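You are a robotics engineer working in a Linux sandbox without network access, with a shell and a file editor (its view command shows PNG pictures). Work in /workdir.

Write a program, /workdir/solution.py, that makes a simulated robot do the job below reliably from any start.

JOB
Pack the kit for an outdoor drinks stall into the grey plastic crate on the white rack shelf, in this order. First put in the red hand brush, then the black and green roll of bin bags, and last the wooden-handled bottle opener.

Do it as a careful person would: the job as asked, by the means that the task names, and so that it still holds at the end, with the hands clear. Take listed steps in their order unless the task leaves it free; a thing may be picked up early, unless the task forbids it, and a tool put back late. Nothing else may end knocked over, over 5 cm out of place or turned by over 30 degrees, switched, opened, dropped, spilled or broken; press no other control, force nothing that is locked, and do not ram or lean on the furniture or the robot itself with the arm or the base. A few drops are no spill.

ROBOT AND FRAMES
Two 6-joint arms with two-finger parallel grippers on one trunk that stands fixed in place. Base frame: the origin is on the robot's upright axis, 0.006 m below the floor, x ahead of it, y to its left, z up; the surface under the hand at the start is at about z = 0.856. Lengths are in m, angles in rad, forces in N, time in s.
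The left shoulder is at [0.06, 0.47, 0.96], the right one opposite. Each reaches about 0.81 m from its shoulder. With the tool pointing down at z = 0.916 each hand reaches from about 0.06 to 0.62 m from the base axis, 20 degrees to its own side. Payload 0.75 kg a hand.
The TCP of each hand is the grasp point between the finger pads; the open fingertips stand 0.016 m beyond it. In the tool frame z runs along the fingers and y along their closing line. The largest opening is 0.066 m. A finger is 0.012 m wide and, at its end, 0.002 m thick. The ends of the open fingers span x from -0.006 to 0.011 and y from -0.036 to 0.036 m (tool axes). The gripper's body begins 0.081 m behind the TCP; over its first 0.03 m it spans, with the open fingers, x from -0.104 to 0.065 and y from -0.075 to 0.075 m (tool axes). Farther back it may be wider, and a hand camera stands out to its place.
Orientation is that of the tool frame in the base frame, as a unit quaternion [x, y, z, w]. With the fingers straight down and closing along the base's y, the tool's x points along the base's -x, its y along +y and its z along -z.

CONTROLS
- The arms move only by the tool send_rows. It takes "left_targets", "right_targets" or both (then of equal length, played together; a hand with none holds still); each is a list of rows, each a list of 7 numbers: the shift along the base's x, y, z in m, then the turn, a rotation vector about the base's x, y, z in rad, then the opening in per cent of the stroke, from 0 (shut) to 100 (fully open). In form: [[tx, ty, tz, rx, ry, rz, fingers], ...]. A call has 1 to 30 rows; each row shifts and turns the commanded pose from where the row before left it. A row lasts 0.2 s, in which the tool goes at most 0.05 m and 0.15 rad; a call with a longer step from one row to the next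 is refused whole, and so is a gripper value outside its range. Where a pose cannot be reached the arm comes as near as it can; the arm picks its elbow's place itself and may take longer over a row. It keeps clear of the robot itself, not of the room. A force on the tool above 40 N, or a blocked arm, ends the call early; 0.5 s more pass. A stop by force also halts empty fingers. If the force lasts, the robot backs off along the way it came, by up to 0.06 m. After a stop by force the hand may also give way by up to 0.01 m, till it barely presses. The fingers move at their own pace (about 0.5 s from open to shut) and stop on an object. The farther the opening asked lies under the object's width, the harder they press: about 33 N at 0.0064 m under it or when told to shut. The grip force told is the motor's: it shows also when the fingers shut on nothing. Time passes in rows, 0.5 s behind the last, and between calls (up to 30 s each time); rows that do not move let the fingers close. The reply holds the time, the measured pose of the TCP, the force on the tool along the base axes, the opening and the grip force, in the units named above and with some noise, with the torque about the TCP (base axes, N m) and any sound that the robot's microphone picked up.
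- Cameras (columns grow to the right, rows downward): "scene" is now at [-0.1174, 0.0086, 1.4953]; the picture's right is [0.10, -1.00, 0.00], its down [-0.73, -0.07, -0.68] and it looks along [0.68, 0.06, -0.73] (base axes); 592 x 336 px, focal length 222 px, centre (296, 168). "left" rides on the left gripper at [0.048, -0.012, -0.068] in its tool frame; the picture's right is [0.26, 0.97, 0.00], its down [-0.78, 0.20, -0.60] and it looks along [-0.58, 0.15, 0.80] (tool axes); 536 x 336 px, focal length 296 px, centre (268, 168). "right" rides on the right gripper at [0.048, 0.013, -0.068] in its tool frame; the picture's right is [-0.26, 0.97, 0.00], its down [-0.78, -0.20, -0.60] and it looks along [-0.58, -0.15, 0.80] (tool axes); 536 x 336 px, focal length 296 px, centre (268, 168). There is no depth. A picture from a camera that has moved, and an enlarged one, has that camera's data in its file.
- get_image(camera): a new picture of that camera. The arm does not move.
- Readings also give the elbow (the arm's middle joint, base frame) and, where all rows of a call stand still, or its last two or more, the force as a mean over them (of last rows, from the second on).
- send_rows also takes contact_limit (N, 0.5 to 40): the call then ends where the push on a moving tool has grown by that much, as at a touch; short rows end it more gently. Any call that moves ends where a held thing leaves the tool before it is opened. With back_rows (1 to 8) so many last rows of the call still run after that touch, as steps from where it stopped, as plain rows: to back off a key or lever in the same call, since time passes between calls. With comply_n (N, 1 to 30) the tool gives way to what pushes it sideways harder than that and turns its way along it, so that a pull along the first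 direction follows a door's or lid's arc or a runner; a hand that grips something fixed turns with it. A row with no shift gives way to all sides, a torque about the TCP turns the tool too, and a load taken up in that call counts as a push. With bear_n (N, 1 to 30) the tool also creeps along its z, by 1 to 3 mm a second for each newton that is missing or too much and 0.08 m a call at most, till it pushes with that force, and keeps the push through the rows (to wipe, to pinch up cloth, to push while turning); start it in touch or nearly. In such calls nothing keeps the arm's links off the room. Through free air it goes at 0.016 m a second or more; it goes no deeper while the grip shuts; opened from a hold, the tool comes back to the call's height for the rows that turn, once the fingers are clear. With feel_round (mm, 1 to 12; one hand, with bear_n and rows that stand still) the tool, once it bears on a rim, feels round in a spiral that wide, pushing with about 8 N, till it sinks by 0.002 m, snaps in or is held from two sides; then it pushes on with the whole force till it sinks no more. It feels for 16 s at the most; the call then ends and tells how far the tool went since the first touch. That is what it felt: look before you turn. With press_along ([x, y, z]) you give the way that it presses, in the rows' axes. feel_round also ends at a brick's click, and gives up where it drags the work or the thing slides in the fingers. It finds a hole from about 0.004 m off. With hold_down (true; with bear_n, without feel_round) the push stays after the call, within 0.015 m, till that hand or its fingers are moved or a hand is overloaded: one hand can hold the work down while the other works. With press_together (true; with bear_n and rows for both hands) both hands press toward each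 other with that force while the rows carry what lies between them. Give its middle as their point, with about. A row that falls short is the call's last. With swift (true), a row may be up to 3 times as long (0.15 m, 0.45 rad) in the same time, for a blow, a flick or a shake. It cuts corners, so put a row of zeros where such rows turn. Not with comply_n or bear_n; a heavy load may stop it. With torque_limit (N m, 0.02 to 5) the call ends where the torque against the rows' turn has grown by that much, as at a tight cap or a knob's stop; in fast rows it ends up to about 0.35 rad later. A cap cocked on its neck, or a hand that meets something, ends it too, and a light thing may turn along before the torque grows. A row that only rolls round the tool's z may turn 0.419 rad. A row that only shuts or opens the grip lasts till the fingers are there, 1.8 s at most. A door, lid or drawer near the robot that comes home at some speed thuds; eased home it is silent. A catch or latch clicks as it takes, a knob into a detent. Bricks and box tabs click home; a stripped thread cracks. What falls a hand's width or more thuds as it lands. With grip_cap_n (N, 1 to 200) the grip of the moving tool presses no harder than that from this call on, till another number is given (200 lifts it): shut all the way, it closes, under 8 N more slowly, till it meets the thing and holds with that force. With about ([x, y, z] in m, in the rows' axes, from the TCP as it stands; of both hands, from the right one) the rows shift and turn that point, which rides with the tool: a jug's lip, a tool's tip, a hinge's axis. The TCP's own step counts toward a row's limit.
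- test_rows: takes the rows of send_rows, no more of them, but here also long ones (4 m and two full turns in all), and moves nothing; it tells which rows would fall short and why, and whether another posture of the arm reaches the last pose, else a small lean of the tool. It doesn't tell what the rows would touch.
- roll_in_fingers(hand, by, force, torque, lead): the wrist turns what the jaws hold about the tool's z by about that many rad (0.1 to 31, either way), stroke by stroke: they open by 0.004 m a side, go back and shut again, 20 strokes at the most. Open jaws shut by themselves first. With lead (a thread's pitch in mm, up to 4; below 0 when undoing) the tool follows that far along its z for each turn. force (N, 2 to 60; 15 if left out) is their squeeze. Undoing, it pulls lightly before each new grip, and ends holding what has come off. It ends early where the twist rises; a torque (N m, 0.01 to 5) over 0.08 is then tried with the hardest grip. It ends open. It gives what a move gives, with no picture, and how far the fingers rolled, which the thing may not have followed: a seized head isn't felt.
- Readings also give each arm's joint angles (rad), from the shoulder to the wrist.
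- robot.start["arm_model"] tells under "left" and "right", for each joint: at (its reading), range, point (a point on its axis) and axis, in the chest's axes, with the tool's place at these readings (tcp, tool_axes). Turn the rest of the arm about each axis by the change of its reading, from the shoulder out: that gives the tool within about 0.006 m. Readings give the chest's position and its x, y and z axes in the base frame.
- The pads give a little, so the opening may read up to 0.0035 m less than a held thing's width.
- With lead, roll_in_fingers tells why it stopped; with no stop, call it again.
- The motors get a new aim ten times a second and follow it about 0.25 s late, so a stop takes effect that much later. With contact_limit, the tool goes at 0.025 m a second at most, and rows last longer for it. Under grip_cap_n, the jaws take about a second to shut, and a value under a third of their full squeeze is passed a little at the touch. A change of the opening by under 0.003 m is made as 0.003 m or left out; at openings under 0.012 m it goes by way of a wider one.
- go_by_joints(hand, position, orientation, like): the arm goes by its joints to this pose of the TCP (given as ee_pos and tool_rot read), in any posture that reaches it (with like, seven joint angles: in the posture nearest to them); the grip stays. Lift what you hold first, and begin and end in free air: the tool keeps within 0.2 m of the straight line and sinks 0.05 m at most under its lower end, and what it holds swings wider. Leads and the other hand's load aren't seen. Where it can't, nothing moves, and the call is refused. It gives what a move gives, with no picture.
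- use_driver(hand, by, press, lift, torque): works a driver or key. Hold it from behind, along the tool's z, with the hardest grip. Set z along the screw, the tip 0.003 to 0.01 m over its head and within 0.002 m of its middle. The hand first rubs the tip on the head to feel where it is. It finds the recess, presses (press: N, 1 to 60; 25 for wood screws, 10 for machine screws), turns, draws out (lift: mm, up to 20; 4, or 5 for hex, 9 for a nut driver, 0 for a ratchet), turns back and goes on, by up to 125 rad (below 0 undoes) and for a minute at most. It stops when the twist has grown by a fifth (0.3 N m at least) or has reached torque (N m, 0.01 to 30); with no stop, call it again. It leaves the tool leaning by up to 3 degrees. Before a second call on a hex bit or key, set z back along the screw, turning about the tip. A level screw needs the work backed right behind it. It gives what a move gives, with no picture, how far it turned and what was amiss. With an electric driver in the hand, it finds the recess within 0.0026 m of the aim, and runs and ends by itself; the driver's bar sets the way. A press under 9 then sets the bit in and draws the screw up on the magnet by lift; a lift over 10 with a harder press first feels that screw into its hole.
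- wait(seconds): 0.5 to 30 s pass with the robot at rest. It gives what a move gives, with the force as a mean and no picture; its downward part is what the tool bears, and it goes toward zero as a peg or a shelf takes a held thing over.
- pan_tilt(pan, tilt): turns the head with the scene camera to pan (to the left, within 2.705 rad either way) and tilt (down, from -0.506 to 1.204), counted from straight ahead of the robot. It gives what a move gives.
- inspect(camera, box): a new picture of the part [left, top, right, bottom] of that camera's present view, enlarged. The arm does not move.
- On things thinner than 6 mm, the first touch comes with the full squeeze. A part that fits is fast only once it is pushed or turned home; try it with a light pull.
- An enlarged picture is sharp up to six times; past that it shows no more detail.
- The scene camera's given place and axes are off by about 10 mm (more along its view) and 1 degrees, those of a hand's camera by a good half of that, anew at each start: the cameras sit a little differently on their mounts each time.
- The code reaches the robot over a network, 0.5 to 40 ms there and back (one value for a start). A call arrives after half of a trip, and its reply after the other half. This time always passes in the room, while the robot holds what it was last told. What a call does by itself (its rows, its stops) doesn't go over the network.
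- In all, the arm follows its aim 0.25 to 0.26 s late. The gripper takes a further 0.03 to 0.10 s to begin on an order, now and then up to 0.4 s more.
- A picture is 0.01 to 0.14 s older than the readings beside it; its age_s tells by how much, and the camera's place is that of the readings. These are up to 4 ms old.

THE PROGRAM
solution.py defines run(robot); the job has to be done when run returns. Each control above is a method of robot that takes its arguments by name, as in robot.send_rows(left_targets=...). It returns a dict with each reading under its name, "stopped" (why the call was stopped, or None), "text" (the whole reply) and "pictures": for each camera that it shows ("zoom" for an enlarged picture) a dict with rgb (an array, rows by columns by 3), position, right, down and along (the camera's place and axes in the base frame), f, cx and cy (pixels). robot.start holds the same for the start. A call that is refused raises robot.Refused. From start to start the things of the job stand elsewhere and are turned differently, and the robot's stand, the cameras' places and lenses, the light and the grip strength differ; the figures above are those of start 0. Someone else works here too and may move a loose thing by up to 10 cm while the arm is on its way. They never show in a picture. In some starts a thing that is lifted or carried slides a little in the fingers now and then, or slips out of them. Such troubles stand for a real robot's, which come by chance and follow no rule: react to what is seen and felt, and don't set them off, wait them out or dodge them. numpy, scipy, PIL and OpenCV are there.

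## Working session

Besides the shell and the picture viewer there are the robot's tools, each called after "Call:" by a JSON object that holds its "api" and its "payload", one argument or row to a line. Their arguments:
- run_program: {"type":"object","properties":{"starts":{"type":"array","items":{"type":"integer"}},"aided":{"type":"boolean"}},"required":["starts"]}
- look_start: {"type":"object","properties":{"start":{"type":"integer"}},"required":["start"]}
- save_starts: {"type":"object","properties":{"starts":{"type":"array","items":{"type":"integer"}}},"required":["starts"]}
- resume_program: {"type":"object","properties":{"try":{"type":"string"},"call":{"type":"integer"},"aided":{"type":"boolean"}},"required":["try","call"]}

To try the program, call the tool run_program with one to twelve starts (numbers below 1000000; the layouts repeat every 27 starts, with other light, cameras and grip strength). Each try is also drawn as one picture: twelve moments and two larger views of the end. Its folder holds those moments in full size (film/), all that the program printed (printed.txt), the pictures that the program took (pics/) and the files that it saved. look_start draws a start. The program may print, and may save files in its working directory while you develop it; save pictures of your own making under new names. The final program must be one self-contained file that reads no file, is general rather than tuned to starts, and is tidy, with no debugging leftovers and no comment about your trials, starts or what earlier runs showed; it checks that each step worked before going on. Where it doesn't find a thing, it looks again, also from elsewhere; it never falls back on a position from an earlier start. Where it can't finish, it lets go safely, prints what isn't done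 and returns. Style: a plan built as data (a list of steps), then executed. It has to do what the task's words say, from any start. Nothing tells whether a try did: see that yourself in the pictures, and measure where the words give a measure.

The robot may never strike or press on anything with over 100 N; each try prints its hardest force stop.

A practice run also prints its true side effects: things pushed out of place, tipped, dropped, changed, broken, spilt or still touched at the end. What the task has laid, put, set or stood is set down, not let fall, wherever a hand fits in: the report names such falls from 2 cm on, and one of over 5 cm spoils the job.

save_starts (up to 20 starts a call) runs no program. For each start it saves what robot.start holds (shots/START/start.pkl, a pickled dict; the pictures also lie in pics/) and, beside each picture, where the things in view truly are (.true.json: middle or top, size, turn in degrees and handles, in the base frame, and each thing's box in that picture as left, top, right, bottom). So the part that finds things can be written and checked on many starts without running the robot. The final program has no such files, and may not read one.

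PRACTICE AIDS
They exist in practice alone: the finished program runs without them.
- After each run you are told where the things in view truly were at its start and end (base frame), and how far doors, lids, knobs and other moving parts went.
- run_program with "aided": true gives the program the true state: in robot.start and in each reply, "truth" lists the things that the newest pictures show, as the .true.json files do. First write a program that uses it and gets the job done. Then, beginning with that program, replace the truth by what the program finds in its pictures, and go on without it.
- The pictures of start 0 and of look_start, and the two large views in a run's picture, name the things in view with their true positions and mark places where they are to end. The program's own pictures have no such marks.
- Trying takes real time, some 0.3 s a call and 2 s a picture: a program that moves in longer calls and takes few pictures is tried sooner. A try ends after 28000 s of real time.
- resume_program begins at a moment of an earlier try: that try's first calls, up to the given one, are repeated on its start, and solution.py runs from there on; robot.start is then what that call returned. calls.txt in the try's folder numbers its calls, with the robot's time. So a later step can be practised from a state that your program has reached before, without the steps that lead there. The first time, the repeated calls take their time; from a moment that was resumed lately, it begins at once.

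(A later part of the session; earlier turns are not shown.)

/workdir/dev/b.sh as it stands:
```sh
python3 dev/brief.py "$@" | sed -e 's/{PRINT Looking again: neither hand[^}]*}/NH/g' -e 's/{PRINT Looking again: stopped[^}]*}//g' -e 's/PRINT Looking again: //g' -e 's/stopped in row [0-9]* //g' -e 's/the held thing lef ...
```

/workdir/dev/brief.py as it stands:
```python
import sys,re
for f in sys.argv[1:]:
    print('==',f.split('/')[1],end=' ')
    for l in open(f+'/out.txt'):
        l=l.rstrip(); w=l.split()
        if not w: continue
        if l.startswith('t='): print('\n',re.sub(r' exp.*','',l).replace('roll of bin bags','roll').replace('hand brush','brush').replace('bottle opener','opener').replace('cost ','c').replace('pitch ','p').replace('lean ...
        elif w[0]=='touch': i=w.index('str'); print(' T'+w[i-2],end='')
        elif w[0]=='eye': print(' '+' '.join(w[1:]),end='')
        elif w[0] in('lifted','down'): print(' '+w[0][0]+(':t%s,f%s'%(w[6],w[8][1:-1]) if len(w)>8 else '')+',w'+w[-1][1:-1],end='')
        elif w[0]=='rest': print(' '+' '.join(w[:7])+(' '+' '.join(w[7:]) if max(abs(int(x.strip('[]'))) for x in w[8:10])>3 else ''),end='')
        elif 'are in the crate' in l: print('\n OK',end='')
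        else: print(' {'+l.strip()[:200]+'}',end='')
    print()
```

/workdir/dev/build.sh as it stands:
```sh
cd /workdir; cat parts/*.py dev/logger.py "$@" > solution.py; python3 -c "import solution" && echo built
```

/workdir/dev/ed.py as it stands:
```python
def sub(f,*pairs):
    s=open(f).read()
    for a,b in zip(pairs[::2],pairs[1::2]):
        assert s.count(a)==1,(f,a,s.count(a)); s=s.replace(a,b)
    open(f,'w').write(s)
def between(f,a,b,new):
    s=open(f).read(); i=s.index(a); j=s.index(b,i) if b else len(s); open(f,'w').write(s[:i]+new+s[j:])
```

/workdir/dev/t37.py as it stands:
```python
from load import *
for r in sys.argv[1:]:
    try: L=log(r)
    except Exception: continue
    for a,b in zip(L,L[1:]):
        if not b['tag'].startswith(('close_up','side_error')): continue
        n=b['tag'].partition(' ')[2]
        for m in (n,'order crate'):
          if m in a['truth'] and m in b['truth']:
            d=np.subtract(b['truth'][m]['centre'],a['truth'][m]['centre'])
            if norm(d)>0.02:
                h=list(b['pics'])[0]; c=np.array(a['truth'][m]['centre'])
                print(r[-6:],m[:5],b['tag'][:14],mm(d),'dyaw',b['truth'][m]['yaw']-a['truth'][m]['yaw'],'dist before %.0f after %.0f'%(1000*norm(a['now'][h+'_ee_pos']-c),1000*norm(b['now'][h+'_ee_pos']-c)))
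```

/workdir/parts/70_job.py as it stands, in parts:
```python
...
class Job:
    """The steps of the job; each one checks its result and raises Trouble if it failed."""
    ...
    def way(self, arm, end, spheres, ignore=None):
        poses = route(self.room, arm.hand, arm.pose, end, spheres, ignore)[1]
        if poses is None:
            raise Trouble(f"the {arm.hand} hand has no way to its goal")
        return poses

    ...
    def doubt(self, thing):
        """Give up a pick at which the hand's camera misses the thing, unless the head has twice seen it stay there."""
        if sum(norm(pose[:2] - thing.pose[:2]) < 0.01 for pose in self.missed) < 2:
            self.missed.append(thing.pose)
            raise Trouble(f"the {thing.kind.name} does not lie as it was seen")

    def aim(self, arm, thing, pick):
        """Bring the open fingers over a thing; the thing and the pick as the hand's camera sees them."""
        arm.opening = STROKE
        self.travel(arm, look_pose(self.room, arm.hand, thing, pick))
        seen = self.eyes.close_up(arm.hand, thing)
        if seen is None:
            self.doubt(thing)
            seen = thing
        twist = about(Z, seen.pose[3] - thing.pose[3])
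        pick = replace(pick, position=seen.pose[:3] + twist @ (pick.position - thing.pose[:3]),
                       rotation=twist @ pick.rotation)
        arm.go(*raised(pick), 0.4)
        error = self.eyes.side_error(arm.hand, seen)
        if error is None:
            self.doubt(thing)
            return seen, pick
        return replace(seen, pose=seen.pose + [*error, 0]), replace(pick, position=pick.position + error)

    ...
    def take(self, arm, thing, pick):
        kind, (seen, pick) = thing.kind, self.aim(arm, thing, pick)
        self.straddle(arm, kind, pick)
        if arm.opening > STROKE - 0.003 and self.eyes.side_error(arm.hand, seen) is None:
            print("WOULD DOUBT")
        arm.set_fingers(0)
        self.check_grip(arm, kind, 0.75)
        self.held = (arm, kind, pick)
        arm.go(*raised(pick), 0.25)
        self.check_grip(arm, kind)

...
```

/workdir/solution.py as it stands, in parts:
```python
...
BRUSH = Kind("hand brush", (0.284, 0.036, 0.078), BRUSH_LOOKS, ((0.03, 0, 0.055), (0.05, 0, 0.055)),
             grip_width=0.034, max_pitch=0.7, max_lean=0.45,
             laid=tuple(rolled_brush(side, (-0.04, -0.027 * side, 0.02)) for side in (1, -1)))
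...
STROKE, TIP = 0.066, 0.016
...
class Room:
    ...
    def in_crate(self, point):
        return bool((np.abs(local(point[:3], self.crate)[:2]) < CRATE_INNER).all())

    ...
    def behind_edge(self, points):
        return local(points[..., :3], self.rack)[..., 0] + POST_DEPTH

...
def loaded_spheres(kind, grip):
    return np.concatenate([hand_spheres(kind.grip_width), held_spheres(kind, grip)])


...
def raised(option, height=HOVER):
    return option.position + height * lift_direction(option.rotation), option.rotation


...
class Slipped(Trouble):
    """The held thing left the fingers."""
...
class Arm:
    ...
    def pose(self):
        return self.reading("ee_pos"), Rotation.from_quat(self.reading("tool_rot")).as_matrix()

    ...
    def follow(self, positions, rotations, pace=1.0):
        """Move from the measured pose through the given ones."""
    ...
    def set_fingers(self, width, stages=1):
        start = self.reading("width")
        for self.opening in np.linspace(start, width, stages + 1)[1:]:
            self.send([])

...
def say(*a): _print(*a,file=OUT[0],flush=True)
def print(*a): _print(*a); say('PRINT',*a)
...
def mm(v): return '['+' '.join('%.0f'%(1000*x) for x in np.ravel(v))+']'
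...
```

Call:
{"api": "run_program", "payload": {
  "starts": [121,125,126,127,132,133,134,139],
  "aided": true
}}

```text
start 121: the program ran to its end; ended at 280 s after 168 calls; force stops 0; side effects: none; picture: runs/016_start121/film.png
truly, at the start (base frame, m): hand brush middle [0.283, 0.192, 0.881], turned -64.0 degrees; order crate middle [0.562, 0.122, 0.927], turned -93.0 degrees; roll of bin bags middle [0.567, -0.249, 0.868], turned 171.0 degrees; bottle opener middle [0.3, -0.074, 0.849], turned 74.0 degrees; right curtain middle [0.459, 0.596, 1.201], slid to 0.6446 (shut 0.0, open 0.806); bean packet middle [0.476, 0.464, 0.902], turned -85.0 degrees; ring pull middle [0.671, -0.514, 1.005], turned to -0.0 degrees (shut 0.0, open 85.0); ring pull middle [0.657, -0.613, 1.005], turned to -0.0 degrees (shut 0.0, open 85.0); bean packet middle [0.476, 0.464, 0.757], turned -79.0 degrees; wheat beer can middle [0.672, -0.514, 0.925], turned -97.0 degrees
truly, at the end (base frame, m): hand brush middle [0.651, 0.126, 0.872], turned 91.0 degrees; order crate middle [0.56, 0.123, 0.927], turned -93.0 degrees; roll of bin bags middle [0.509, 0.068, 0.88], turned 117.0 degrees; bottle opener middle [0.547, 0.201, 0.861], turned 103.0 degrees; right curtain middle [0.459, 0.596, 1.201], slid to 0.6446 (shut 0.0, open 0.806); bean packet middle [0.476, 0.464, 0.902], turned -85.0 degrees
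truly, parts that move: right curtain slides from 0 (shut) to 806 (open) mm: 644.6 at the start, 644.6 to 644.6 on the way, 644.6 at the end; ring pull turns from 0 (shut) to 85 (open) degrees: -0 at the start, -0 to -0 on the way, -0 at the end; ring pull turns from 0 (shut) to 85 (open) degrees: -0 at the start, -0 to -0 on the way, -0 at the end; ring pull turns from 0 (shut) to 85 (open) degrees: -0 at the start, -0 to -0 on the way, -0 at the end
The brush, the bin bags and the opener are in the crate.

start 125: the program ran to its end; ended at 503 s after 274 calls; force stops 0; side effects: none; picture: runs/016_start125/film.png
truly, at the start (base frame, m): hand brush middle [0.258, 0.092, 0.886], turned 104.0 degrees; order crate middle [0.522, 0.127, 0.932], turned 6.0 degrees; roll of bin bags middle [0.596, -0.286, 0.874], turned 4.0 degrees; bottle opener middle [0.302, -0.169, 0.855], turned 18.0 degrees; right curtain middle [0.463, 0.553, 1.206], slid to 0.6446 (shut 0.0, open 0.806); bean packet middle [0.474, 0.421, 0.907], turned -87.0 degrees; ring pull middle [0.618, -0.566, 1.011], turned to -0.0 degrees (shut 0.0, open 85.0); ring pull middle [0.6, -0.664, 1.011], turned to -0.0 degrees (shut 0.0, open 85.0); wheat beer can middle [0.619, -0.566, 0.931], turned -99.0 degrees; wheat beer can middle [0.601, -0.665, 0.931], turned -107.0 degrees; crown cap middle [0.728, -0.51, 1.121], turned -73.0 degrees; bean packet middle [0.474, 0.421, 0.762], turned -81.0 degrees
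truly, at the end (base frame, m): hand brush middle [0.537, 0.049, 0.877], turned -168.0 degrees; order crate middle [0.525, 0.127, 0.932], turned 7.0 degrees; roll of bin bags middle [0.589, 0.189, 0.886], turned -24.0 degrees; bottle opener middle [0.48, 0.14, 0.867], turned -8.0 degrees; right curtain middle [0.463, 0.553, 1.206], slid to 0.6446 (shut 0.0, open 0.806); bean packet middle [0.474, 0.421, 0.907], turned -87.0 degrees; ring pull middle [0.618, -0.566, 1.011], turned to -0.0 degrees (shut 0.0, open 85.0); ring pull middle [0.6, -0.664, 1.011], turned to -0.0 degrees (shut 0.0, open 85.0)
truly, parts that move: right curtain slides from 0 (shut) to 806 (open) mm: 644.6 at the start, 644.6 to 644.6 on the way, 644.6 at the end; ring pull turns from 0 (shut) to 85 (open) degrees: -0 at the start, -0 to -0 on the way, -0 at the end; ring pull turns from 0 (shut) to 85 (open) degrees: -0 at the start, -0 to -0 on the way, -0 at the end; ring pull turns from 0 (shut) to 85 (open) degrees: -0 at the start, -0 to -0 on the way, -0 at the end; ring pull turns from 0 (shut) to 85 (open) degrees: -0 at the start, -0 to -0 on the way, -0 at the end
Looking again: stopped in row 14 (right hand): the held thing left the tool; the commanded pose is now the measured one
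Looking again: stopped in row 8 (right hand): the held thing left the tool; the commanded pose is now the measured one
The brush, the bin bags and the opener are in the crate.

start 126: the program ran to its end; ended at 248 s after 139 calls; force stops 0; side effects: none; picture: runs/016_start126/film.png
truly, at the start (base frame, m): hand brush middle [0.296, 0.179, 0.882], turned 109.0 degrees; order crate middle [0.564, 0.005, 0.929], turned 93.0 degrees; roll of bin bags middle [0.513, -0.391, 0.87], turned -62.0 degrees; bottle opener middle [0.262, -0.072, 0.85], turned -51.0 degrees; right curtain middle [0.464, 0.533, 1.203], slid to 0.6446 (shut 0.0, open 0.806); bean packet middle [0.47, 0.399, 0.904], turned -89.0 degrees
truly, at the end (base frame, m): hand brush middle [0.645, 0.026, 0.874], turned 91.0 degrees; order crate middle [0.561, 0.006, 0.929], turned 94.0 degrees; roll of bin bags middle [0.536, -0.051, 0.882], turned 66.0 degrees; bottle opener middle [0.524, 0.069, 0.862], turned -115.0 degrees; right curtain middle [0.464, 0.533, 1.203], slid to 0.6446 (shut 0.0, open 0.806); bean packet middle [0.47, 0.399, 0.904], turned -89.0 degrees; ring pull middle [0.579, -0.592, 1.007], turned to -0.0 degrees (shut 0.0, open 85.0); ring pull middle [0.557, -0.689, 1.007], turned to -0.0 degrees (shut 0.0, open 85.0); wheat beer can middle [0.58, -0.592, 0.927], turned -101.0 degrees
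truly, parts that move: right curtain slides from 0 (shut) to 806 (open) mm: 644.6 at the start, 644.6 to 644.6 on the way, 644.6 at the end; ring pull turns from 0 (shut) to 85 (open) degrees: -0 at the start, -0 to -0 on the way, -0 at the end; ring pull turns from 0 (shut) to 85 (open) degrees: -0 at the start, -0 to -0 on the way, -0 at the end; ring pull turns from 0 (shut) to 85 (open) degrees: -0 at the start, -0 to -0 on the way, -0 at the end
Looking again: the roll of bin bags does not lie as it was seen
The brush, the bin bags and the opener are in the crate.

start 127: the program ran to its end; ended at 475 s after 251 calls; force stops 0; side effects: none; picture: runs/016_start127/film.png
truly, at the start (base frame, m): hand brush middle [0.357, 0.172, 0.895], turned -53.0 degrees; order crate middle [0.647, 0.164, 0.941], turned 96.0 degrees; roll of bin bags middle [0.672, -0.241, 0.883], turned 92.0 degrees; bottle opener middle [0.415, -0.107, 0.864], turned 70.0 degrees; right curtain middle [0.567, 0.578, 1.215], slid to 0.6446 (shut 0.0, open 0.806); bean packet middle [0.579, 0.445, 0.916], turned -87.0 degrees
truly, at the end (base frame, m): hand brush middle [0.654, 0.133, 0.886], turned 66.0 degrees; order crate middle [0.644, 0.165, 0.941], turned 96.0 degrees; roll of bin bags middle [0.622, 0.311, 0.893], turned -177.0 degrees; bottle opener middle [0.58, 0.214, 0.876], turned -146.0 degrees; right curtain middle [0.567, 0.578, 1.215], slid to 0.6446 (shut 0.0, open 0.806); bean packet middle [0.579, 0.445, 0.916], turned -87.0 degrees
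truly, parts that move: right curtain slides from 0 (shut) to 806 (open) mm: 644.6 at the start, 644.6 to 644.6 on the way, 644.6 at the end; ring pull turns from 0 (shut) to 85 (open) degrees: -0 at the start, -0 to -0 on the way, -0 at the end; ring pull turns from 0 (shut) to 85 (open) degrees: -0 at the start, -0 to -0 on the way, -0 at the end; ring pull turns from 0 (shut) to 85 (open) degrees: -0 at the start, -0 to -0 on the way, -0 at the end; ring pull turns from 0 (shut) to 85 (open) degrees: -0 at the start, -0 to -0 on the way, -0 at the end
Looking again: stopped in row 8 (right hand): the held thing left the tool; the commanded pose is now the measured one
Looking again: stopped in row 5 (right hand): the held thing left the tool; the commanded pose is now the measured one
The brush, the bin bags and the opener are in the crate.

start 132: the program ran to its end; ended at 346 s after 192 calls; force stops 0; side effects: none; picture: runs/016_start132/film.png
truly, at the start (base frame, m): hand brush middle [0.269, 0.218, 0.881], turned -73.0 degrees; order crate middle [0.516, 0.131, 0.927], turned -95.0 degrees; roll of bin bags middle [0.512, -0.204, 0.869], turned 146.0 degrees; bottle opener middle [0.304, -0.036, 0.849], turned -85.0 degrees; right curtain middle [0.45, 0.598, 1.201], slid to 0.6446 (shut 0.0, open 0.806); bean packet middle [0.467, 0.465, 0.902], turned -85.0 degrees; ring pull middle [0.661, -0.513, 1.006], turned to -0.0 degrees (shut 0.0, open 85.0); ring pull middle [0.647, -0.612, 1.006], turned to -0.0 degrees (shut 0.0, open 85.0); bean packet middle [0.467, 0.465, 0.757], turned -79.0 degrees; wheat beer can middle [0.662, -0.513, 0.926], turned -97.0 degrees; wheat beer can middle [0.648, -0.612, 0.926], turned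 -105.0 degrees
truly, at the end (base frame, m): hand brush middle [0.618, 0.14, 0.872], turned -92.0 degrees; order crate middle [0.53, 0.139, 0.927], turned -93.0 degrees; roll of bin bags middle [0.498, 0.069, 0.881], turned 58.0 degrees; bottle opener middle [0.489, 0.179, 0.861], turned -123.0 degrees; right curtain middle [0.45, 0.598, 1.201], slid to 0.6446 (shut 0.0, open 0.806); bean packet middle [0.467, 0.465, 0.902], turned -85.0 degrees
truly, parts that move: right curtain slides from 0 (shut) to 806 (open) mm: 644.6 at the start, 644.6 to 644.6 on the way, 644.6 at the end; ring pull turns from 0 (shut) to 85 (open) degrees: -0 at the start, -0 to -0 on the way, -0 at the end; ring pull turns from 0 (shut) to 85 (open) degrees: -0 at the start, -0 to -0 on the way, -0 at the end; ring pull turns from 0 (shut) to 85 (open) degrees: -0 at the start, -0 to -0 on the way, -0 at the end
The brush, the bin bags and the opener are in the crate.

start 133: the program ran to its end; ended at 294 s after 169 calls; force stops 0; side effects: none; picture: runs/016_start133/film.png
truly, at the start (base frame, m): hand brush middle [0.256, 0.156, 0.895], turned 100.0 degrees; order crate middle [0.54, 0.009, 0.942], turned 113.0 degrees; roll of bin bags middle [0.565, -0.389, 0.883], turned -174.0 degrees; bottle opener middle [0.28, -0.2, 0.864], turned 97.0 degrees; right curtain middle [0.451, 0.532, 1.216], slid to 0.6446 (shut 0.0, open 0.806); bean packet middle [0.468, 0.399, 0.917], turned -85.0 degrees; bean packet middle [0.468, 0.399, 0.772], turned -79.0 degrees
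truly, at the end (base frame, m): hand brush middle [0.614, 0.041, 0.887], turned 113.0 degrees; order crate middle [0.542, 0.008, 0.942], turned 113.0 degrees; roll of bin bags middle [0.479, 0.064, 0.895], turned 91.0 degrees; bottle opener middle [0.521, -0.077, 0.876], turned -123.0 degrees; right curtain middle [0.451, 0.532, 1.216], slid to 0.6446 (shut 0.0, open 0.806); bean packet middle [0.468, 0.399, 0.917], turned -85.0 degrees
truly, parts that move: right curtain slides from 0 (shut) to 806 (open) mm: 644.6 at the start, 644.6 to 644.6 on the way, 644.6 at the end; ring pull turns from 0 (shut) to 85 (open) degrees: -0 at the start, -0 to -0 on the way, -0 at the end; ring pull turns from 0 (shut) to 85 (open) degrees: -0 at the start, -0 to -0 on the way, -0 at the end; ring pull turns from 0 (shut) to 85 (open) degrees: -0 at the start, -0 to -0 on the way, -0 at the end; ring pull turns from 0 (shut) to 85 (open) degrees: -0 at the start, -0 to -0 on the way, -0 at the end; ring pull turns from 0 (shut) to 85 (open) degrees: -0 at the start, -0 to -0 on the way, -0 at the end
Looking again: the hand brush does not lie as it was seen
The brush, the bin bags and the opener are in the crate.

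start 134: the program ran to its end; ended at 409 s after 229 calls; force stops 0; side effects: none; picture: runs/016_start134/film.png
truly, at the start (base frame, m): hand brush middle [0.259, 0.204, 0.879], turned -78.0 degrees; order crate middle [0.572, 0.109, 0.925], turned -83.0 degrees; roll of bin bags middle [0.38, -0.299, 0.866], turned 63.0 degrees; bottle opener middle [0.293, -0.088, 0.847], turned 64.0 degrees; ring pull middle [0.603, -0.556, 1.004], turned to -0.0 degrees (shut 0.0, open 85.0); ring pull middle [0.584, -0.654, 1.004], turned to -0.0 degrees (shut 0.0, open 85.0); wheat beer can middle [0.604, -0.556, 0.923], turned -100.0 degrees; crown cap middle [0.713, -0.5, 1.113], turned -74.0 degrees; wheat beer can middle [0.585, -0.654, 0.923], turned -108.0 degrees
truly, at the end (base frame, m): hand brush middle [0.589, 0.078, 0.87], turned 70.0 degrees; order crate middle [0.566, 0.112, 0.925], turned -83.0 degrees; roll of bin bags middle [0.466, 0.146, 0.878], turned -83.0 degrees; bottle opener middle [0.543, 0.206, 0.859], turned 82.0 degrees; right curtain middle [0.451, 0.564, 1.199], slid to 0.6446 (shut 0.0, open 0.806); bean packet middle [0.461, 0.431, 0.9], turned -88.0 degrees; ring pull middle [0.603, -0.556, 1.004], turned to -0.0 degrees (shut 0.0, open 85.0)
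truly, parts that move: ring pull turns from 0 (shut) to 85 (open) degrees: -0 at the start, -0 to -0 on the way, -0 at the end; ring pull turns from 0 (shut) to 85 (open) degrees: -0 at the start, -0 to -0 on the way, -0 at the end; right curtain slides from 0 (shut) to 806 (open) mm: 644.6 at the start, 644.6 to 644.6 on the way, 644.6 at the end; ring pull turns from 0 (shut) to 85 (open) degrees: -0 at the start, -0 to -0 on the way, -0 at the end; ring pull turns from 0 (shut) to 85 (open) degrees: -0 at the start, -0 to -0 on the way, -0 at the end
Looking again: the roll of bin bags does not lie as it was seen
Looking again: stopped in row 11 (left hand): the held thing left the tool; the commanded pose is now the measured one
The brush, the bin bags and the opener are in the crate.

start 139: the program ran to its end; ended at 301 s after 149 calls; force stops 0; side effects: none; picture: runs/016_start139/film.png
truly, at the start (base frame, m): hand brush middle [0.278, 0.153, 0.879], turned -79.0 degrees; order crate middle [0.555, 0.052, 0.925], turned 14.0 degrees; roll of bin bags middle [0.426, -0.332, 0.867], turned 104.0 degrees; bottle opener middle [0.314, -0.106, 0.847], turned -85.0 degrees; right curtain middle [0.461, 0.528, 1.199], slid to 0.6446 (shut 0.0, open 0.806); bean packet middle [0.478, 0.396, 0.9], turned -85.0 degrees
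truly, at the end (base frame, m): hand brush middle [0.525, 0.116, 0.87], turned -169.0 degrees; order crate middle [0.562, 0.051, 0.925], turned 15.0 degrees; roll of bin bags middle [0.552, 0.004, 0.879], turned -135.0 degrees; bottle opener middle [0.465, 0.019, 0.859], turned -149.0 degrees; right curtain middle [0.461, 0.528, 1.199], slid to 0.6446 (shut 0.0, open 0.806); bean packet middle [0.478, 0.396, 0.9], turned -85.0 degrees
truly, parts that move: right curtain slides from 0 (shut) to 806 (open) mm: 644.6 at the start, 644.6 to 644.6 on the way, 644.6 at the end; ring pull turns from 0 (shut) to 85 (open) degrees: -0 at the start, -0 to -0 on the way, -0 at the end; ring pull turns from 0 (shut) to 85 (open) degrees: -0 at the start, -0 to -0 on the way, -0 at the end
The brush, the bin bags and the opener are in the crate.
```

```bash
cd /workdir; sed -i "s/ | cut -c1-600/ -e 's\/{STOPPED t=[0-9]* ([a-z]* hand): SLIP[^}]*}\/SLIP\/g' | cut -c1-600/" dev/b.sh; sh dev/b.sh runs/016_start1{25,27,32,33,34,39}; cd dev; export OMP_NUM_THREADS=1;  python3 t37.py ../runs/016*
```

```text
== 016_start125  {SURVEY [-1 0 3] [495 423 850 45]} L[-0 3]0
 t=18 brush left crate c2/45 p0 l0.30 0.85 | C[7 -4]-1 S0 S0 l:t1,f38,w37 T-6(17) d:t39,f-13,w36 rest [-9 -2 15] 3 tilt 90 L[-7 7]1 {SLIDE [80 0 0] 0.0 left [521 127 850 110]} {CRATE [1 1]} {slid [594 132 850 111]} L[-7 7]1
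 t=159 roll right relay c0/21 p20 l0.00 0.00 | C[-2 2]-2 S3 S7 l:t8,f37,w49 SLIP  d:t2,f-1,w0 L[-3 3]2
 t=201 roll right relay c0/21 p-10 l0.00 0.00 | C[3 9]-3 S5 S4 SLIP  d:t2,f-1,w0 L[-3 3]1
 t=236 roll right relay c0/21 p-10 l0.00 0.00 | C[2 10]-4 S6 S3 l:t3,f39,w50 T-14(21) d:t2,f-1,w46 L[-2 -1]0
 t=296 roll left crate c1/13 p30 l0.15 0.30 | C[2 11]6 S5 S6 l:t4,f42,w50 T3(10) d:t14,f9,w50 rest [0 3 24] 1 tilt 2 L[1 1]-0
 t=355 opener right relay c0/9 p10 l0.00 0.00 | C[-5 8]-3 S3 T-0(26) l:t2,f44,w21 T-2(21) d:t0,f0,w21 L[0 1]0
 t=414 opener left crate c0/2 p20 l0.00 0.15 | C[-2 6]-0 S0 T-3(18) l:t1,f44,w21 T2(14) d:t6,f11,w21 rest [3 -3 5] 1 tilt 0 {SLIDE [-73 -5 0] 0.0 left [594 132 850 111]} {CRATE [-0 -1]} {slid [525 126 850 115]}
 OK
== 016_start127  {SURVEY [-1 2 1] [598 450 857 55]} L[-4 -4]-0
 t=19 brush left crate c0/56 p-10 l0.15 -0.75 | C[7 -14]1 S1 S0 l:t1,f40,w37 T8(13) d:t37,f-27,w36 rest [-5 2 17] -0 tilt 90 L[4 6]1
 t=117 roll right relay c3/51 p20 l0.45 0.00 | C[-0 7]-6 S9 T3(16) S2 SLIP  d:t160,f-9,w0 L[3 7]2
 t=177 roll right relay c22/90 p10 l0.75 0.00 | C[-4 10]-7 S9 T-0(15) S2 l:t165,f15,w49 T-2(7) d:t162,f-8,w49 L[2 4]0
 t=263 roll left crate c1/37 p20 l0.15 0.30 | C[-15 5]2 S3 S4 l:t158,f30,w47 T-5(12) d:t137,f-1,w46 rest [-8 7 24] -3 tilt 159 L[1 1]-1
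 t=322 opener right relay c0/22 p20 l0.00 0.00 | C[6 -7]-7 S6 T6(24) l:t4,f33,w21 SLIP  d:t0,f0,w0 {CRATE [-2 2]} L[2 1]1
 t=360 opener right relay c0/22 p20 l0.00 0.00 | C[9 -8]-6 S7 T6(19) l:t2,f36,w21 T5(14) d:t4,f0,w21 L[3 2]0
 t=414 opener left crate c1/13 p-10 l0.15 0.30 | C[-18 -2]2 S4 T5(22) l:t6,f38,w21 T5(17) d:t4,f12,w21 rest [4 -6 7] -2 tilt 0
 OK
== 016_start132  {SURVEY [-1 -1 2] [494 470 844 90]} L[2 -3]-1 {SLIDE [28 28 0] 0.6 left [515 130 844 1483]} {CRATE [-1 -1]} {slid [532 137 844 1507]} L[4 -3]-1
 t=84 brush left crate c0/35 p10 l0.00 0.65 | C[-1 6]-1 S2 S1 l:t0,f42,w36 T-9(17) d:t40,f-22,w36 rest [2 6 16] 2 tilt 90 L[7 2]-1
 t=157 roll right relay c0/33 p-10 l0.00 0.00 | C[5 -3]1 S2 S0 l:t5,f41,w49 T-14(26) d:t2,f-1,w46 L[-0 5]0
 t=214 roll left crate c9/26 p30 l0.60 -0.30 | C[10 6]1 S4 T-4(13) S10 l:t1,f25,w49 T4(8) d:t14,f8,w49 rest [9 6 25] 2 tilt 2 L[0 0]1
 t=284 opener left crate c6/9 p20 l0.15 -0.15 | C[-2 1]-1 S0 T-2(21) l:t9,f36,w19 T-0(17) d:t1,f12,w19 rest [-1 4 5] 1 tilt 0
 OK
== 016_start133  {SURVEY [-1 -0 2] [489 399 859 100]} L[-0 3]1
 t=19 brush left crate c1/26 p-20 l0.15 -0.65 | C[9 13]-6 SNONE ! L[-0 3]1
 t=58 brush left crate c1/26 p-20 l0.15 -0.65 | C[17 13]-6 S9 S1 l:t0,f40,w38 T21(7) d:t36,f2,w38 rest [-10 -0 16] -0 tilt 90 L[2 -4]1
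 t=113 roll right relay c0/22 p20 l0.00 0.00 | C[5 4]-1 S1 S1 l:t1,f36,w50 T0(16) d:t0,f-1,w49 L[-2 5]-2
 t=166 roll left crate c0/7 p-20 l0.00 0.00 | C[-9 17]-7 S19 S0 l:t7,f40,w49 T-17(20) d:t2,f11,w46 rest [7 -3 24] 8 tilt 2 L[1 -0]-0
 t=231 opener right crate c0/5 p-20 l0.00 -0.15 | C[-8 2]-5 S4 T0(25) l:t1,f41,w21 T-3(16) d:t5,f10,w21 rest [1 1 5] 4 tilt 0
 OK
== 016_start134  {SURVEY [-1 0 1] [487 436 841 40]} L[1 -4]0
 t=20 brush left crate c0/26 p-10 l0.00 -0.65 | C[-6 -0]-1 S2 S1 l:t1,f40,w36 T-12(17) d:t43,f-15,w36 rest [-1 -4 17] 3 tilt 90 crate [-6 3 0 0] {CRATE [-1 0]} L[1 4]-0
 t=108 roll right relay c0/24 p10 l0.00 0.00 | CNONE ! L[1 -3]-1
 t=131 roll right relay c0/24 p-30 l0.00 0.00 | C[-1 -7]-5 S4 S1 l:t4,f38,w50 T-1(8) d:t4,f-1,w50 L[-1 -2]1
 t=187 roll left crate c0/17 p10 l0.15 -0.30 | C[5 -3]0 S0 S0 SLIP  d:t1,f0,w0 L[-2 -2]1
 t=218 roll left crate c1/17 p10 l0.15 -0.30 | C[5 -3]-1 S0 S0 l:t0,f39,w48 T-2(20) d:t12,f9,w47 rest [5 -4 25] 1 tilt 2 L[2 2]1
 t=282 opener right relay c0/15 p0 l0.00 0.00 | C[2 -7]-3 S2 T-2(21) l:t2,f44,w21 T-3(22) d:t1,f0,w20 L[3 1]1
 t=337 opener left crate c1/9 p0 l0.00 0.00 | C[7 1]-1 S1 T2(18) l:t2,f36,w21 T-1(19) d:t1,f12,w21 {UNCONFIRMED} rest [-5 0 6] 1 tilt 0 G[-21 4]0
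 OK
== 016_start139  {SURVEY [-2 -3 1] [499 397 841 95]} L[2 -5]0 {SLIDE [57 -57 0] 0.6 left [553 49 841 239]} {CRATE [-2 -2]} {slid [589 0 841 250]} L[2 -5]0
 t=87 brush right crate c3/48 p-20 l0.30 -0.85 | C[2 0]1 S1 S3 l:t1,f36,w36 T6(6) d:t50,f0,w36 rest [-4 4 17] -3 tilt 90 L[1 4]-0
 t=154 roll right crate c1/27 p30 l0.00 -0.30 | C[-4 -1]0 S1 S3 l:t3,f40,w49 T-3(9) d:t14,f8,w49 rest [0 0 26] -0 tilt 2 L[2 -1]1
 t=212 opener right crate c1/18 p-20 l0.15 -0.30 | C[-1 -1]1 S2 T1(22) l:t10,f41,w19 T2(11) d:t9,f11,w19 rest [0 2 6] -0 tilt 0 {SLIDE [-36 49 0] 0.6 left [589 0 841 250]} {CRATE [-1 -3]} {slid [561 48 841 262]}
 OK
art126 roll  close_up roll  [96 -20 1] dyaw 5.0 dist before 421 after 107
art134 roll  close_up roll  [23 47 0] dyaw -1.0 dist before 374 after 138
```

```bash
cd /workdir; python3 - <<'E'
import sys; sys.path.insert(0,'dev')
from ed import *
sub('parts/70_job.py','print("WOULD DOUBT")','self.doubt(thing)')
E
cat > dev/drop.py <<'E'

_put=Job.put; DROPPED={}
def _dropping(self,arm,kind,drop):
    rng=np.random.default_rng([int(self.body.first_view.rgb.sum()),len(DROPPED)])
    key=(kind.name,self.room.in_crate(drop.pose))
    if key in DROPPED or not any(w in kind.name for w in WHICH): return _put(self,arm,kind,drop)
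    DROPPED[key]=1
    P,R=self.way(arm,raised(drop),loaded_spheres(kind,drop.grip),kind.name)
    n=1+int(len(P)*rng.uniform(0,.45 if kind.name==BRUSH.name else .7)); arm.follow(P[:n],R[:n],.7)
    arm.set_fingers(STROKE); arm.set_fingers(0); say('  DROP at',mm(arm.pose[0][2]-self.room.shelf),'depth',mm(self.room.behind_edge(arm.pose[0])))
    raise Slipped('practice')
Job.put=_dropping
E
sh dev/build.sh; cat dev/drop.py >> solution.py; echo "WHICH=('brush','roll','opener')" >> solution.py
```

```text
built
```

Call:
{"api": "run_program", "payload": {
  "starts": [135,136,137,138,140,141],
  "aided": true
}}

```text
start 135: the program ran to its end; ended at 120 s after 64 calls; force stops 0; side effects: hand brush on the floor; picture: runs/017_start135/film.png
truly, at the start (base frame, m): hand brush middle [0.264, 0.177, 0.895], turned -43.0 degrees; order crate middle [0.596, 0.104, 0.941], turned 94.0 degrees; roll of bin bags middle [0.533, -0.225, 0.883], turned 177.0 degrees; bottle opener middle [0.318, -0.023, 0.863], turned 176.0 degrees; right curtain middle [0.516, 0.534, 1.215], slid to 0.6446 (shut 0.0, open 0.806); bean packet middle [0.522, 0.401, 0.916], turned -89.0 degrees; ring pull middle [0.634, -0.59, 1.02], turned to -0.0 degrees (shut 0.0, open 85.0); ring pull middle [0.612, -0.688, 1.02], turned to -0.0 degrees (shut 0.0, open 85.0); wheat beer can middle [0.635, -0.591, 0.94], turned -101.0 degrees; wheat beer can middle [0.613, -0.688, 0.94], turned -109.0 degrees
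truly, at the end (base frame, m): order crate middle [0.596, 0.104, 0.941], turned 94.0 degrees; roll of bin bags middle [0.533, -0.225, 0.883], turned 177.0 degrees; bottle opener middle [0.318, -0.023, 0.863], turned 176.0 degrees; right curtain middle [0.544, 0.534, 1.215], slid to 0.6722 (shut 0.0, open 0.806); bean packet middle [0.522, 0.401, 0.916], turned -89.0 degrees
truly, parts that move: right curtain slides from 0 (shut) to 806 (open) mm: 644.6 at the start, 644.6 to 672.2 on the way, 672.2 at the end; ring pull turns from 0 (shut) to 85 (open) degrees: -0 at the start, -0 to -0 on the way, -0 at the end; ring pull turns from 0 (shut) to 85 (open) degrees: -0 at the start, -0 to -0 on the way, -0 at the end; ring pull turns from 0 (shut) to 85 (open) degrees: -0 at the start, -0 to -0 on the way, -0 at the end
Looking again: practice
Stopped: the hand brush is nowhere to be seen. Not done: put the hand brush into the crate; put the roll of bin bags into the crate; put the bottle opener into the crate; leave the crate in its place

start 136: the program ran to its end; ended at 117 s after 66 calls; force stops 0; side effects: hand brush on the floor; picture: runs/017_start136/film.png
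truly, at the start (base frame, m): hand brush middle [0.249, 0.246, 0.881], turned -57.0 degrees; order crate middle [0.601, 0.066, 0.928], turned -27.0 degrees; roll of bin bags middle [0.484, -0.403, 0.869], turned 90.0 degrees; bottle opener middle [0.294, -0.233, 0.85], turned -159.0 degrees; right curtain middle [0.515, 0.51, 1.202], slid to 0.6446 (shut 0.0, open 0.806); bean packet middle [0.512, 0.377, 0.903], turned -93.0 degrees
truly, at the end (base frame, m): order crate middle [0.601, 0.066, 0.928], turned -27.0 degrees; roll of bin bags middle [0.484, -0.403, 0.869], turned 90.0 degrees; bottle opener middle [0.294, -0.233, 0.85], turned -159.0 degrees; right curtain middle [0.534, 0.509, 1.202], slid to 0.664 (shut 0.0, open 0.806); bean packet middle [0.512, 0.377, 0.903], turned -93.0 degrees; ring pull middle [0.556, -0.619, 1.006], turned to -0.0 degrees (shut 0.0, open 85.0); ring pull middle [0.527, -0.715, 1.006], turned to -0.0 degrees (shut 0.0, open 85.0); wheat beer can middle [0.557, -0.62, 0.926], turned -105.0 degrees
truly, parts that move: right curtain slides from 0 (shut) to 806 (open) mm: 644.6 at the start, 644.6 to 664 on the way, 664 at the end; ring pull turns from 0 (shut) to 85 (open) degrees: -0 at the start, -0 to -0 on the way, -0 at the end; ring pull turns from 0 (shut) to 85 (open) degrees: -0 at the start, -0 to -0 on the way, -0 at the end; ring pull turns from 0 (shut) to 85 (open) degrees: -0 at the start, -0 to -0 on the way, -0 at the end
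Looking again: practice
Stopped: the hand brush is nowhere to be seen. Not done: put the hand brush into the crate; put the roll of bin bags into the crate; put the bottle opener into the crate; leave the crate in its place

start 137: the program ran to its end; ended at 121 s after 65 calls; force stops 0; side effects: hand brush on the floor; picture: runs/017_start137/film.png
truly, at the start (base frame, m): hand brush middle [0.288, 0.192, 0.897], turned -61.0 degrees; order crate middle [0.55, 0.051, 0.943], turned 88.0 degrees; roll of bin bags middle [0.496, -0.312, 0.884], turned 161.0 degrees; bottle opener middle [0.316, -0.186, 0.865], turned 48.0 degrees; right curtain middle [0.433, 0.56, 1.217], slid to 0.6446 (shut 0.0, open 0.806); bean packet middle [0.453, 0.428, 0.918], turned -83.0 degrees; ring pull middle [0.666, -0.546, 1.021], turned to -0.0 degrees (shut 0.0, open 85.0); ring pull middle [0.655, -0.645, 1.021], turned to -0.0 degrees (shut 0.0, open 85.0); bean packet middle [0.453, 0.428, 0.773], turned -77.0 degrees; wheat beer can middle [0.667, -0.546, 0.941], turned -95.0 degrees
truly, at the end (base frame, m): hand brush middle [0.471, 0.134, 0.038], turned -157.0 degrees; order crate middle [0.55, 0.051, 0.943], turned 88.0 degrees; roll of bin bags middle [0.496, -0.312, 0.884], turned 161.0 degrees; bottle opener middle [0.316, -0.186, 0.865], turned 48.0 degrees; right curtain middle [0.433, 0.56, 1.217], slid to 0.6446 (shut 0.0, open 0.806); bean packet middle [0.453, 0.428, 0.918], turned -83.0 degrees; bean packet middle [0.453, 0.428, 0.773], turned -77.0 degrees
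truly, parts that move: right curtain slides from 0 (shut) to 806 (open) mm: 644.6 at the start, 644.6 to 644.6 on the way, 644.6 at the end; ring pull turns from 0 (shut) to 85 (open) degrees: -0 at the start, -0 to -0 on the way, -0 at the end; ring pull turns from 0 (shut) to 85 (open) degrees: -0 at the start, -0 to -0 on the way, -0 at the end
Looking again: practice
Stopped: the hand brush is nowhere to be seen. Not done: put the hand brush into the crate; put the roll of bin bags into the crate; put the bottle opener into the crate; leave the crate in its place

start 138: the program ran to its end; ended at 124 s after 66 calls; force stops 0; side effects: hand brush is still touched; hand brush was dropped, not set down; hand brush was let fall 19 cm into its place; picture: runs/017_start138/film.png
truly, at the start (base frame, m): hand brush middle [0.336, 0.253, 0.895], turned -115.0 degrees; order crate middle [0.631, 0.14, 0.941], turned -86.0 degrees; roll of bin bags middle [0.531, -0.237, 0.883], turned 126.0 degrees; bottle opener middle [0.315, -0.05, 0.863], turned -30.0 degrees; ring pull middle [0.577, -0.524, 1.02], turned to -0.0 degrees (shut 0.0, open 85.0); ring pull middle [0.544, -0.619, 1.02], turned to -0.0 degrees (shut 0.0, open 85.0); right curtain middle [0.587, 0.606, 1.215], slid to 0.6446 (shut 0.0, open 0.806); wheat beer can middle [0.578, -0.525, 0.94], turned -108.0 degrees; wheat beer can middle [0.545, -0.619, 0.94], turned -116.0 degrees; bean packet middle [0.578, 0.473, 0.916], turned -96.0 degrees; crown cap middle [0.693, -0.485, 1.13], turned -82.0 degrees; ring pull middle [0.601, -0.591, 0.891], turned to -0.0 degrees (shut 0.0, open 85.0); crown cap middle [0.708, -0.621, 1.13], turned -104.0 degrees; beer bottle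 middle [0.693, -0.485, 0.994], turned -82.0 degrees
truly, at the end (base frame, m): hand brush middle [0.225, 0.195, 0.86], turned -131.0 degrees; order crate middle [0.631, 0.14, 0.941], turned -86.0 degrees; roll of bin bags middle [0.531, -0.237, 0.883], turned 126.0 degrees; bottle opener middle [0.315, -0.05, 0.863], turned -30.0 degrees; ring pull middle [0.544, -0.619, 1.02], turned to -0.0 degrees (shut 0.0, open 85.0); ring pull middle [0.577, -0.524, 1.02], turned to -0.0 degrees (shut 0.0, open 85.0); wheat beer can middle [0.545, -0.619, 0.94], turned -116.0 degrees; wheat beer can middle [0.578, -0.525, 0.94], turned -108.0 degrees; right curtain middle [0.587, 0.606, 1.215], slid to 0.6446 (shut 0.0, open 0.806); bean packet middle [0.578, 0.473, 0.916], turned -96.0 degrees
truly, parts that move: ring pull turns from 0 (shut) to 85 (open) degrees: -0 at the start, -0 to -0 on the way, -0 at the end; ring pull turns from 0 (shut) to 85 (open) degrees: -0 at the start, -0 to -0 on the way, -0 at the end; right curtain slides from 0 (shut) to 806 (open) mm: 644.6 at the start, 644.6 to 644.6 on the way, 644.6 at the end; ring pull turns from 0 (shut) to 85 (open) degrees: -0 at the start, -0 to -0 on the way, -0 at the end; ring pull turns from 0 (shut) to 85 (open) degrees: -0 at the start, -0 to -0 on the way, -0 at the end; ring pull turns from 0 (shut) to 85 (open) degrees: -0 at the start, -0 to -0 on the way, -0 at the end
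Looking again: practice
Stopped: the hand brush is nowhere to be seen. Not done: put the hand brush into the crate; put the roll of bin bags into the crate; put the bottle opener into the crate; leave the crate in its place

start 140: the program ran to its end; ended at 134 s after 71 calls; force stops 0; side effects: hand brush on the floor; picture: runs/017_start140/film.png
truly, at the start (base frame, m): hand brush middle [0.232, 0.142, 0.88], turned -90.0 degrees; order crate middle [0.53, 0.065, 0.927], turned 27.0 degrees; roll of bin bags middle [0.455, -0.344, 0.868], turned 131.0 degrees; bottle opener middle [0.227, -0.173, 0.848], turned 112.0 degrees; right curtain middle [0.445, 0.496, 1.201], slid to 0.6446 (shut 0.0, open 0.806); bean packet middle [0.451, 0.363, 0.902], turned -90.0 degrees
truly, at the end (base frame, m): hand brush middle [0.332, 0.32, 0.022], turned 127.0 degrees; order crate middle [0.53, 0.065, 0.927], turned 27.0 degrees; roll of bin bags middle [0.455, -0.344, 0.868], turned 131.0 degrees; bottle opener middle [0.227, -0.173, 0.848], turned 112.0 degrees; right curtain middle [0.44, 0.496, 1.201], slid to 0.6392 (shut 0.0, open 0.806); bean packet middle [0.451, 0.363, 0.902], turned -90.0 degrees; ring pull middle [0.557, -0.629, 1.005], turned to -0.0 degrees (shut 0.0, open 85.0); ring pull middle [0.535, -0.726, 1.005], turned to -0.0 degrees (shut 0.0, open 85.0); wheat beer can middle [0.558, -0.629, 0.925], turned -102.0 degrees
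truly, parts that move: right curtain slides from 0 (shut) to 806 (open) mm: 644.6 at the start, 639.2 to 644.6 on the way, 639.2 at the end; ring pull turns from 0 (shut) to 85 (open) degrees: -0 at the start, -0 to -0 on the way, -0 at the end; ring pull turns from 0 (shut) to 85 (open) degrees: -0 at the start, -0 to -0 on the way, -0 at the end; ring pull turns from 0 (shut) to 85 (open) degrees: -0 at the start, -0 to -0 on the way, -0 at the end
Looking again: practice
Stopped: the hand brush is nowhere to be seen. Not done: put the hand brush into the crate; put the roll of bin bags into the crate; put the bottle opener into the crate; leave the crate in its place

start 141: the program ran to its end; ended at 792 s after 362 calls; force stops 0; side effects: hand brush was dropped, not set down; hand brush was let fall 21 cm into its place; picture: runs/017_start141/film.png
truly, at the start (base frame, m): hand brush middle [0.326, 0.186, 0.891], turned 80.0 degrees; order crate middle [0.608, 0.116, 0.937], turned -4.0 degrees; roll of bin bags middle [0.468, -0.277, 0.879], turned 137.0 degrees; bottle opener middle [0.308, -0.084, 0.859], turned 86.0 degrees; right curtain middle [0.593, 0.528, 1.211], slid to 0.6446 (shut 0.0, open 0.806); ring pull middle [0.599, -0.603, 1.016], turned to -0.0 degrees (shut 0.0, open 85.0); bean packet middle [0.585, 0.395, 0.912], turned -95.0 degrees; wheat beer can middle [0.6, -0.603, 0.936], turned -107.0 degrees; wheat beer can middle [0.569, -0.698, 0.936], turned -115.0 degrees; crown cap middle [0.715, -0.561, 1.125], turned -81.0 degrees
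truly, at the end (base frame, m): hand brush middle [0.597, 0.153, 0.895], turned 151.0 degrees; order crate middle [0.611, 0.116, 0.937], turned -3.0 degrees; roll of bin bags middle [0.553, 0.056, 0.889], turned -2.0 degrees; bottle opener middle [0.518, 0.111, 0.871], turned 164.0 degrees; right curtain middle [0.593, 0.528, 1.211], slid to 0.6446 (shut 0.0, open 0.806); ring pull middle [0.599, -0.603, 1.016], turned to -0.0 degrees (shut 0.0, open 85.0); bean packet middle [0.585, 0.395, 0.912], turned -95.0 degrees
truly, parts that move: right curtain slides from 0 (shut) to 806 (open) mm: 644.6 at the start, 644.6 to 644.6 on the way, 644.6 at the end; ring pull turns from 0 (shut) to 85 (open) degrees: -0 at the start, -0 to -0 on the way, -0 at the end; ring pull turns from 0 (shut) to 85 (open) degrees: -0 at the start, -0 to -0 on the way, -0 at the end; ring pull turns from 0 (shut) to 85 (open) degrees: -0 at the start, -0 to -0 on the way, -0 at the end
Looking again: practice
Looking again: practice
Looking again: practice
Looking again: practice
Looking again: practice
The brush, the bin bags and the opener are in the crate.
```

```bash
cd /workdir; sh dev/b.sh runs/017* | sed 's/{practice}//g'
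```

```text
== 017_start135  {SURVEY [-1 2 1] [548 403 857 5]} L[-1 -1]-1
 t=18 brush left crate c0/28 p-10 l0.15 -0.85 | C[-13 3]2 S3 S2 l:t1,f43,w36 {TEXT heard: thud, thud, thud, thud} {TEXT heard: thud} {DROP at [273] depth [38]}  d:t90,f-850,w0 {REJ hand [-111 170]-180 k0/90} {REJ hand [-106 170]180 k0/90} {REJ hand [-68 155]177 k0/90} LNONE GNONE GNONE GNONE GNONE GNONE {PRINT Stopped: the hand brush is nowhere to be seen. Not done: put the hand brush into the crate; put the roll of bin bags into the crate; put the bottle opener into the crate; leave the crate in its }
== 017_start136  {SURVEY [-1 -1 0] [531 370 843 -50]} L[2 -5]-0
 t=19 brush left crate c1/34 p-20 l0.15 0.65 | C[2 5]2 S3 S1 l:t1,f40,w37 {TEXT heard: thud, thud, thud, thud} {DROP at [185] depth [33]}  d:t90,f-850,w0 {REJ hand [67 288]-144 k0/90} {REJ hand [61 285]-144 k0/90} {REJ hand [47 277]-139 k0/90} {REJ hand [147 286]-143 k0/90} {REJ hand [137 278]-143 k0/90} LNONE GNONE GNONE GNONE GNONE GNONE {PRINT Stopped: the hand brush is nowhere to be seen. Not done: put the hand brush into the crate; put the roll of bin bags into the crate; put the bottle opener into the crate; leave the crate in its }
== 017_start137  {SURVEY [-0 -0 0] [478 431 858 110]} L[4 -4]-1
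 t=18 brush left crate c1/23 p-10 l0.15 -0.75 | C[5 -4]-1 S1 S0 l:t0,f42,w36 {TEXT heard: thud} {DROP at [273] depth [117]}  d:t70,f-51,w0 {TEXT heard: thud} {REJ hand [119 -240]-165 k0/177} {REJ hand [113 -242]-164 k0/177} {REJ hand [122 -230]-163 k0/177} {REJ hand [110 -255]-168 k0/177} LNONE GNONE GNONE GNONE GNONE GNONE {PRINT Stopped: the hand brush is nowhere to be seen. Not done: put the hand brush into the crate; put the roll of bin bags into the crate; put the bottle opener into the crate; leave the crate in its }
== 017_start138  {SURVEY [0 -1 2] [605 471 858 -105]} L[2 -3]-0
 t=18 brush left crate c1/34 p-20 l0.15 -0.75 | C[-1 -5]4 S6 S0 l:t0,f41,w36 {TEXT heard: thud, thud} {DROP at [244] depth [33]}  d:t84,f-28,w0 {REJ hand [-335 36]-11 k0/84} {REJ hand [-312 30]165 k0/84} {REJ hand [-307 36]166 k0/84} {REJ hand [-233 -2]163 k0/84} {REJ hand [-303 18]164 k0/84} LNONE GNONE GNONE GNONE GNONE GNONE {PRINT Stopped: the hand brush is nowhere to be seen. Not done: put the hand brush into the crate; put the roll of bin bags into the crate; put the bottle opener into the crate; leave the crate in its }
== 017_start140  {SURVEY [-1 -0 1] [494 376 843 0]} L[1 -4]0
 t=19 brush left crate c3/22 p20 l0.30 -0.85 | C[16 2]3 S8 S0 l:t1,f36,w36 {TEXT heard: thud} {TEXT heard: thud} {DROP at [141] depth [4]}  d:t177,f-867,w0 {REJ hand [-52 -23]-96 k0/177} {REJ hand [-4 48]-93 k0/177} {REJ hand [-49 -15]-97 k0/177} {REJ hand [-4 17]90 k0/177} {REJ hand [-54 -26]-93 k0/177} {REJ hand [-47 -31]-99 k0/177} {REJ hand [-15 71]-109 k0/177} {REJ bott [368 -292]158} LNONE GNONE GNONE GNONE GNONE GNONE {PRINT Stopped: the hand brush is nowhere to be seen. Not done: put the hand brush into the crate; put the roll of bin bags into the crate; put the bottle opener
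== 017_start141  {SURVEY [-4 -1 3] [608 395 855 -90]} L[-2 5]0
 t=18 brush left crate c2/27 p-20 l0.30 0.85 | C[7 4]-1 S3 S0 l:t1,f38,w37 {TEXT heard: thud} {DROP at [269] depth [145]}  d:t177,f-5,w0 G[81 -0]-4 k1/177 L[1 7]-3 {SLIDE [40 0 0] 0.1 left [604 115 855 3068]} {CRATE [-4 -1]} {slid [635 116 855 3080]} L[4 8]-4
 t=137 roll right relay c0/41 p0 l0.00 0.00 | C[-3 8]-5 S10 S0 l:t2,f38,w50 {DROP at [79] depth [200]}  d:t2,f-1,w0 L[2 8]-4
 t=200 roll right relay c0/41 p0 l0.00 0.00 | C[-5 5]-3 S7 S2 l:t3,f39,w50 T-17(32) d:t2,f-1,w45 L[-3 -5]0
 t=293 roll left crate c5/33 p30 l0.15 -0.60 | C[6 1]1 S5 S7 l:t2,f35,w50 {DROP at [102] depth [98]}  d:t2,f-1,w0 L[-2 -5]0
 t=328 roll left crate c6/41 p-30 l0.15 0.45 | C[6 1]1 S5 S5 l:t2,f30,w50 T3(10) d:t27,f5,w50 rest [1 -14 22] -2 tilt 56 L[5 3]0
 t=407 opener right relay c0/37 p0 l0.00 0.00 | C[-0 -1]-3 S1 T-5(23) l:t1,f45,w19 {DROP at [64] depth [59]}  d:t0,f0,w0 L[4 3]0
 t=469 opener right relay c0/37 p0 l0.00 0.00 | C[-1 -1]-3 S1 T-5(21) l:t2,f47,w19 T-6(23) d:t1,f0,w19 L[3 3]0
 t=545 opener left crate c1/27 p-20 l0.00 0.15 | C[-4 2]0 S0 T-2(18) l:t1,f43,w19 {TEXT heard: thud} {DROP at [270] depth [161]}  d:t0,f0,w0 L[3 2]1
 t=608 opener right relay c0/52 p10 l0.00 0.00 | C[8 -4]-3 S4 T-3(24) l:t2,f42,w19 T-5(23) d:t1,f0,w19 L[2 2]-1
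 t=689 opener left crate c1/27 p-20 l0.00 0.15 | C[6 -0]-1 S0 T-2(18) l:t1,f46,w19 T-2(13) d:t9,f10,w19 rest [-11 -3 4] 3 tilt 0 {SLIDE [-31 -1 0] 0.1 left [635 116 855 3080]} {CRATE [-3 -1]} {slid [608 115 855 3087]}
 OK
```

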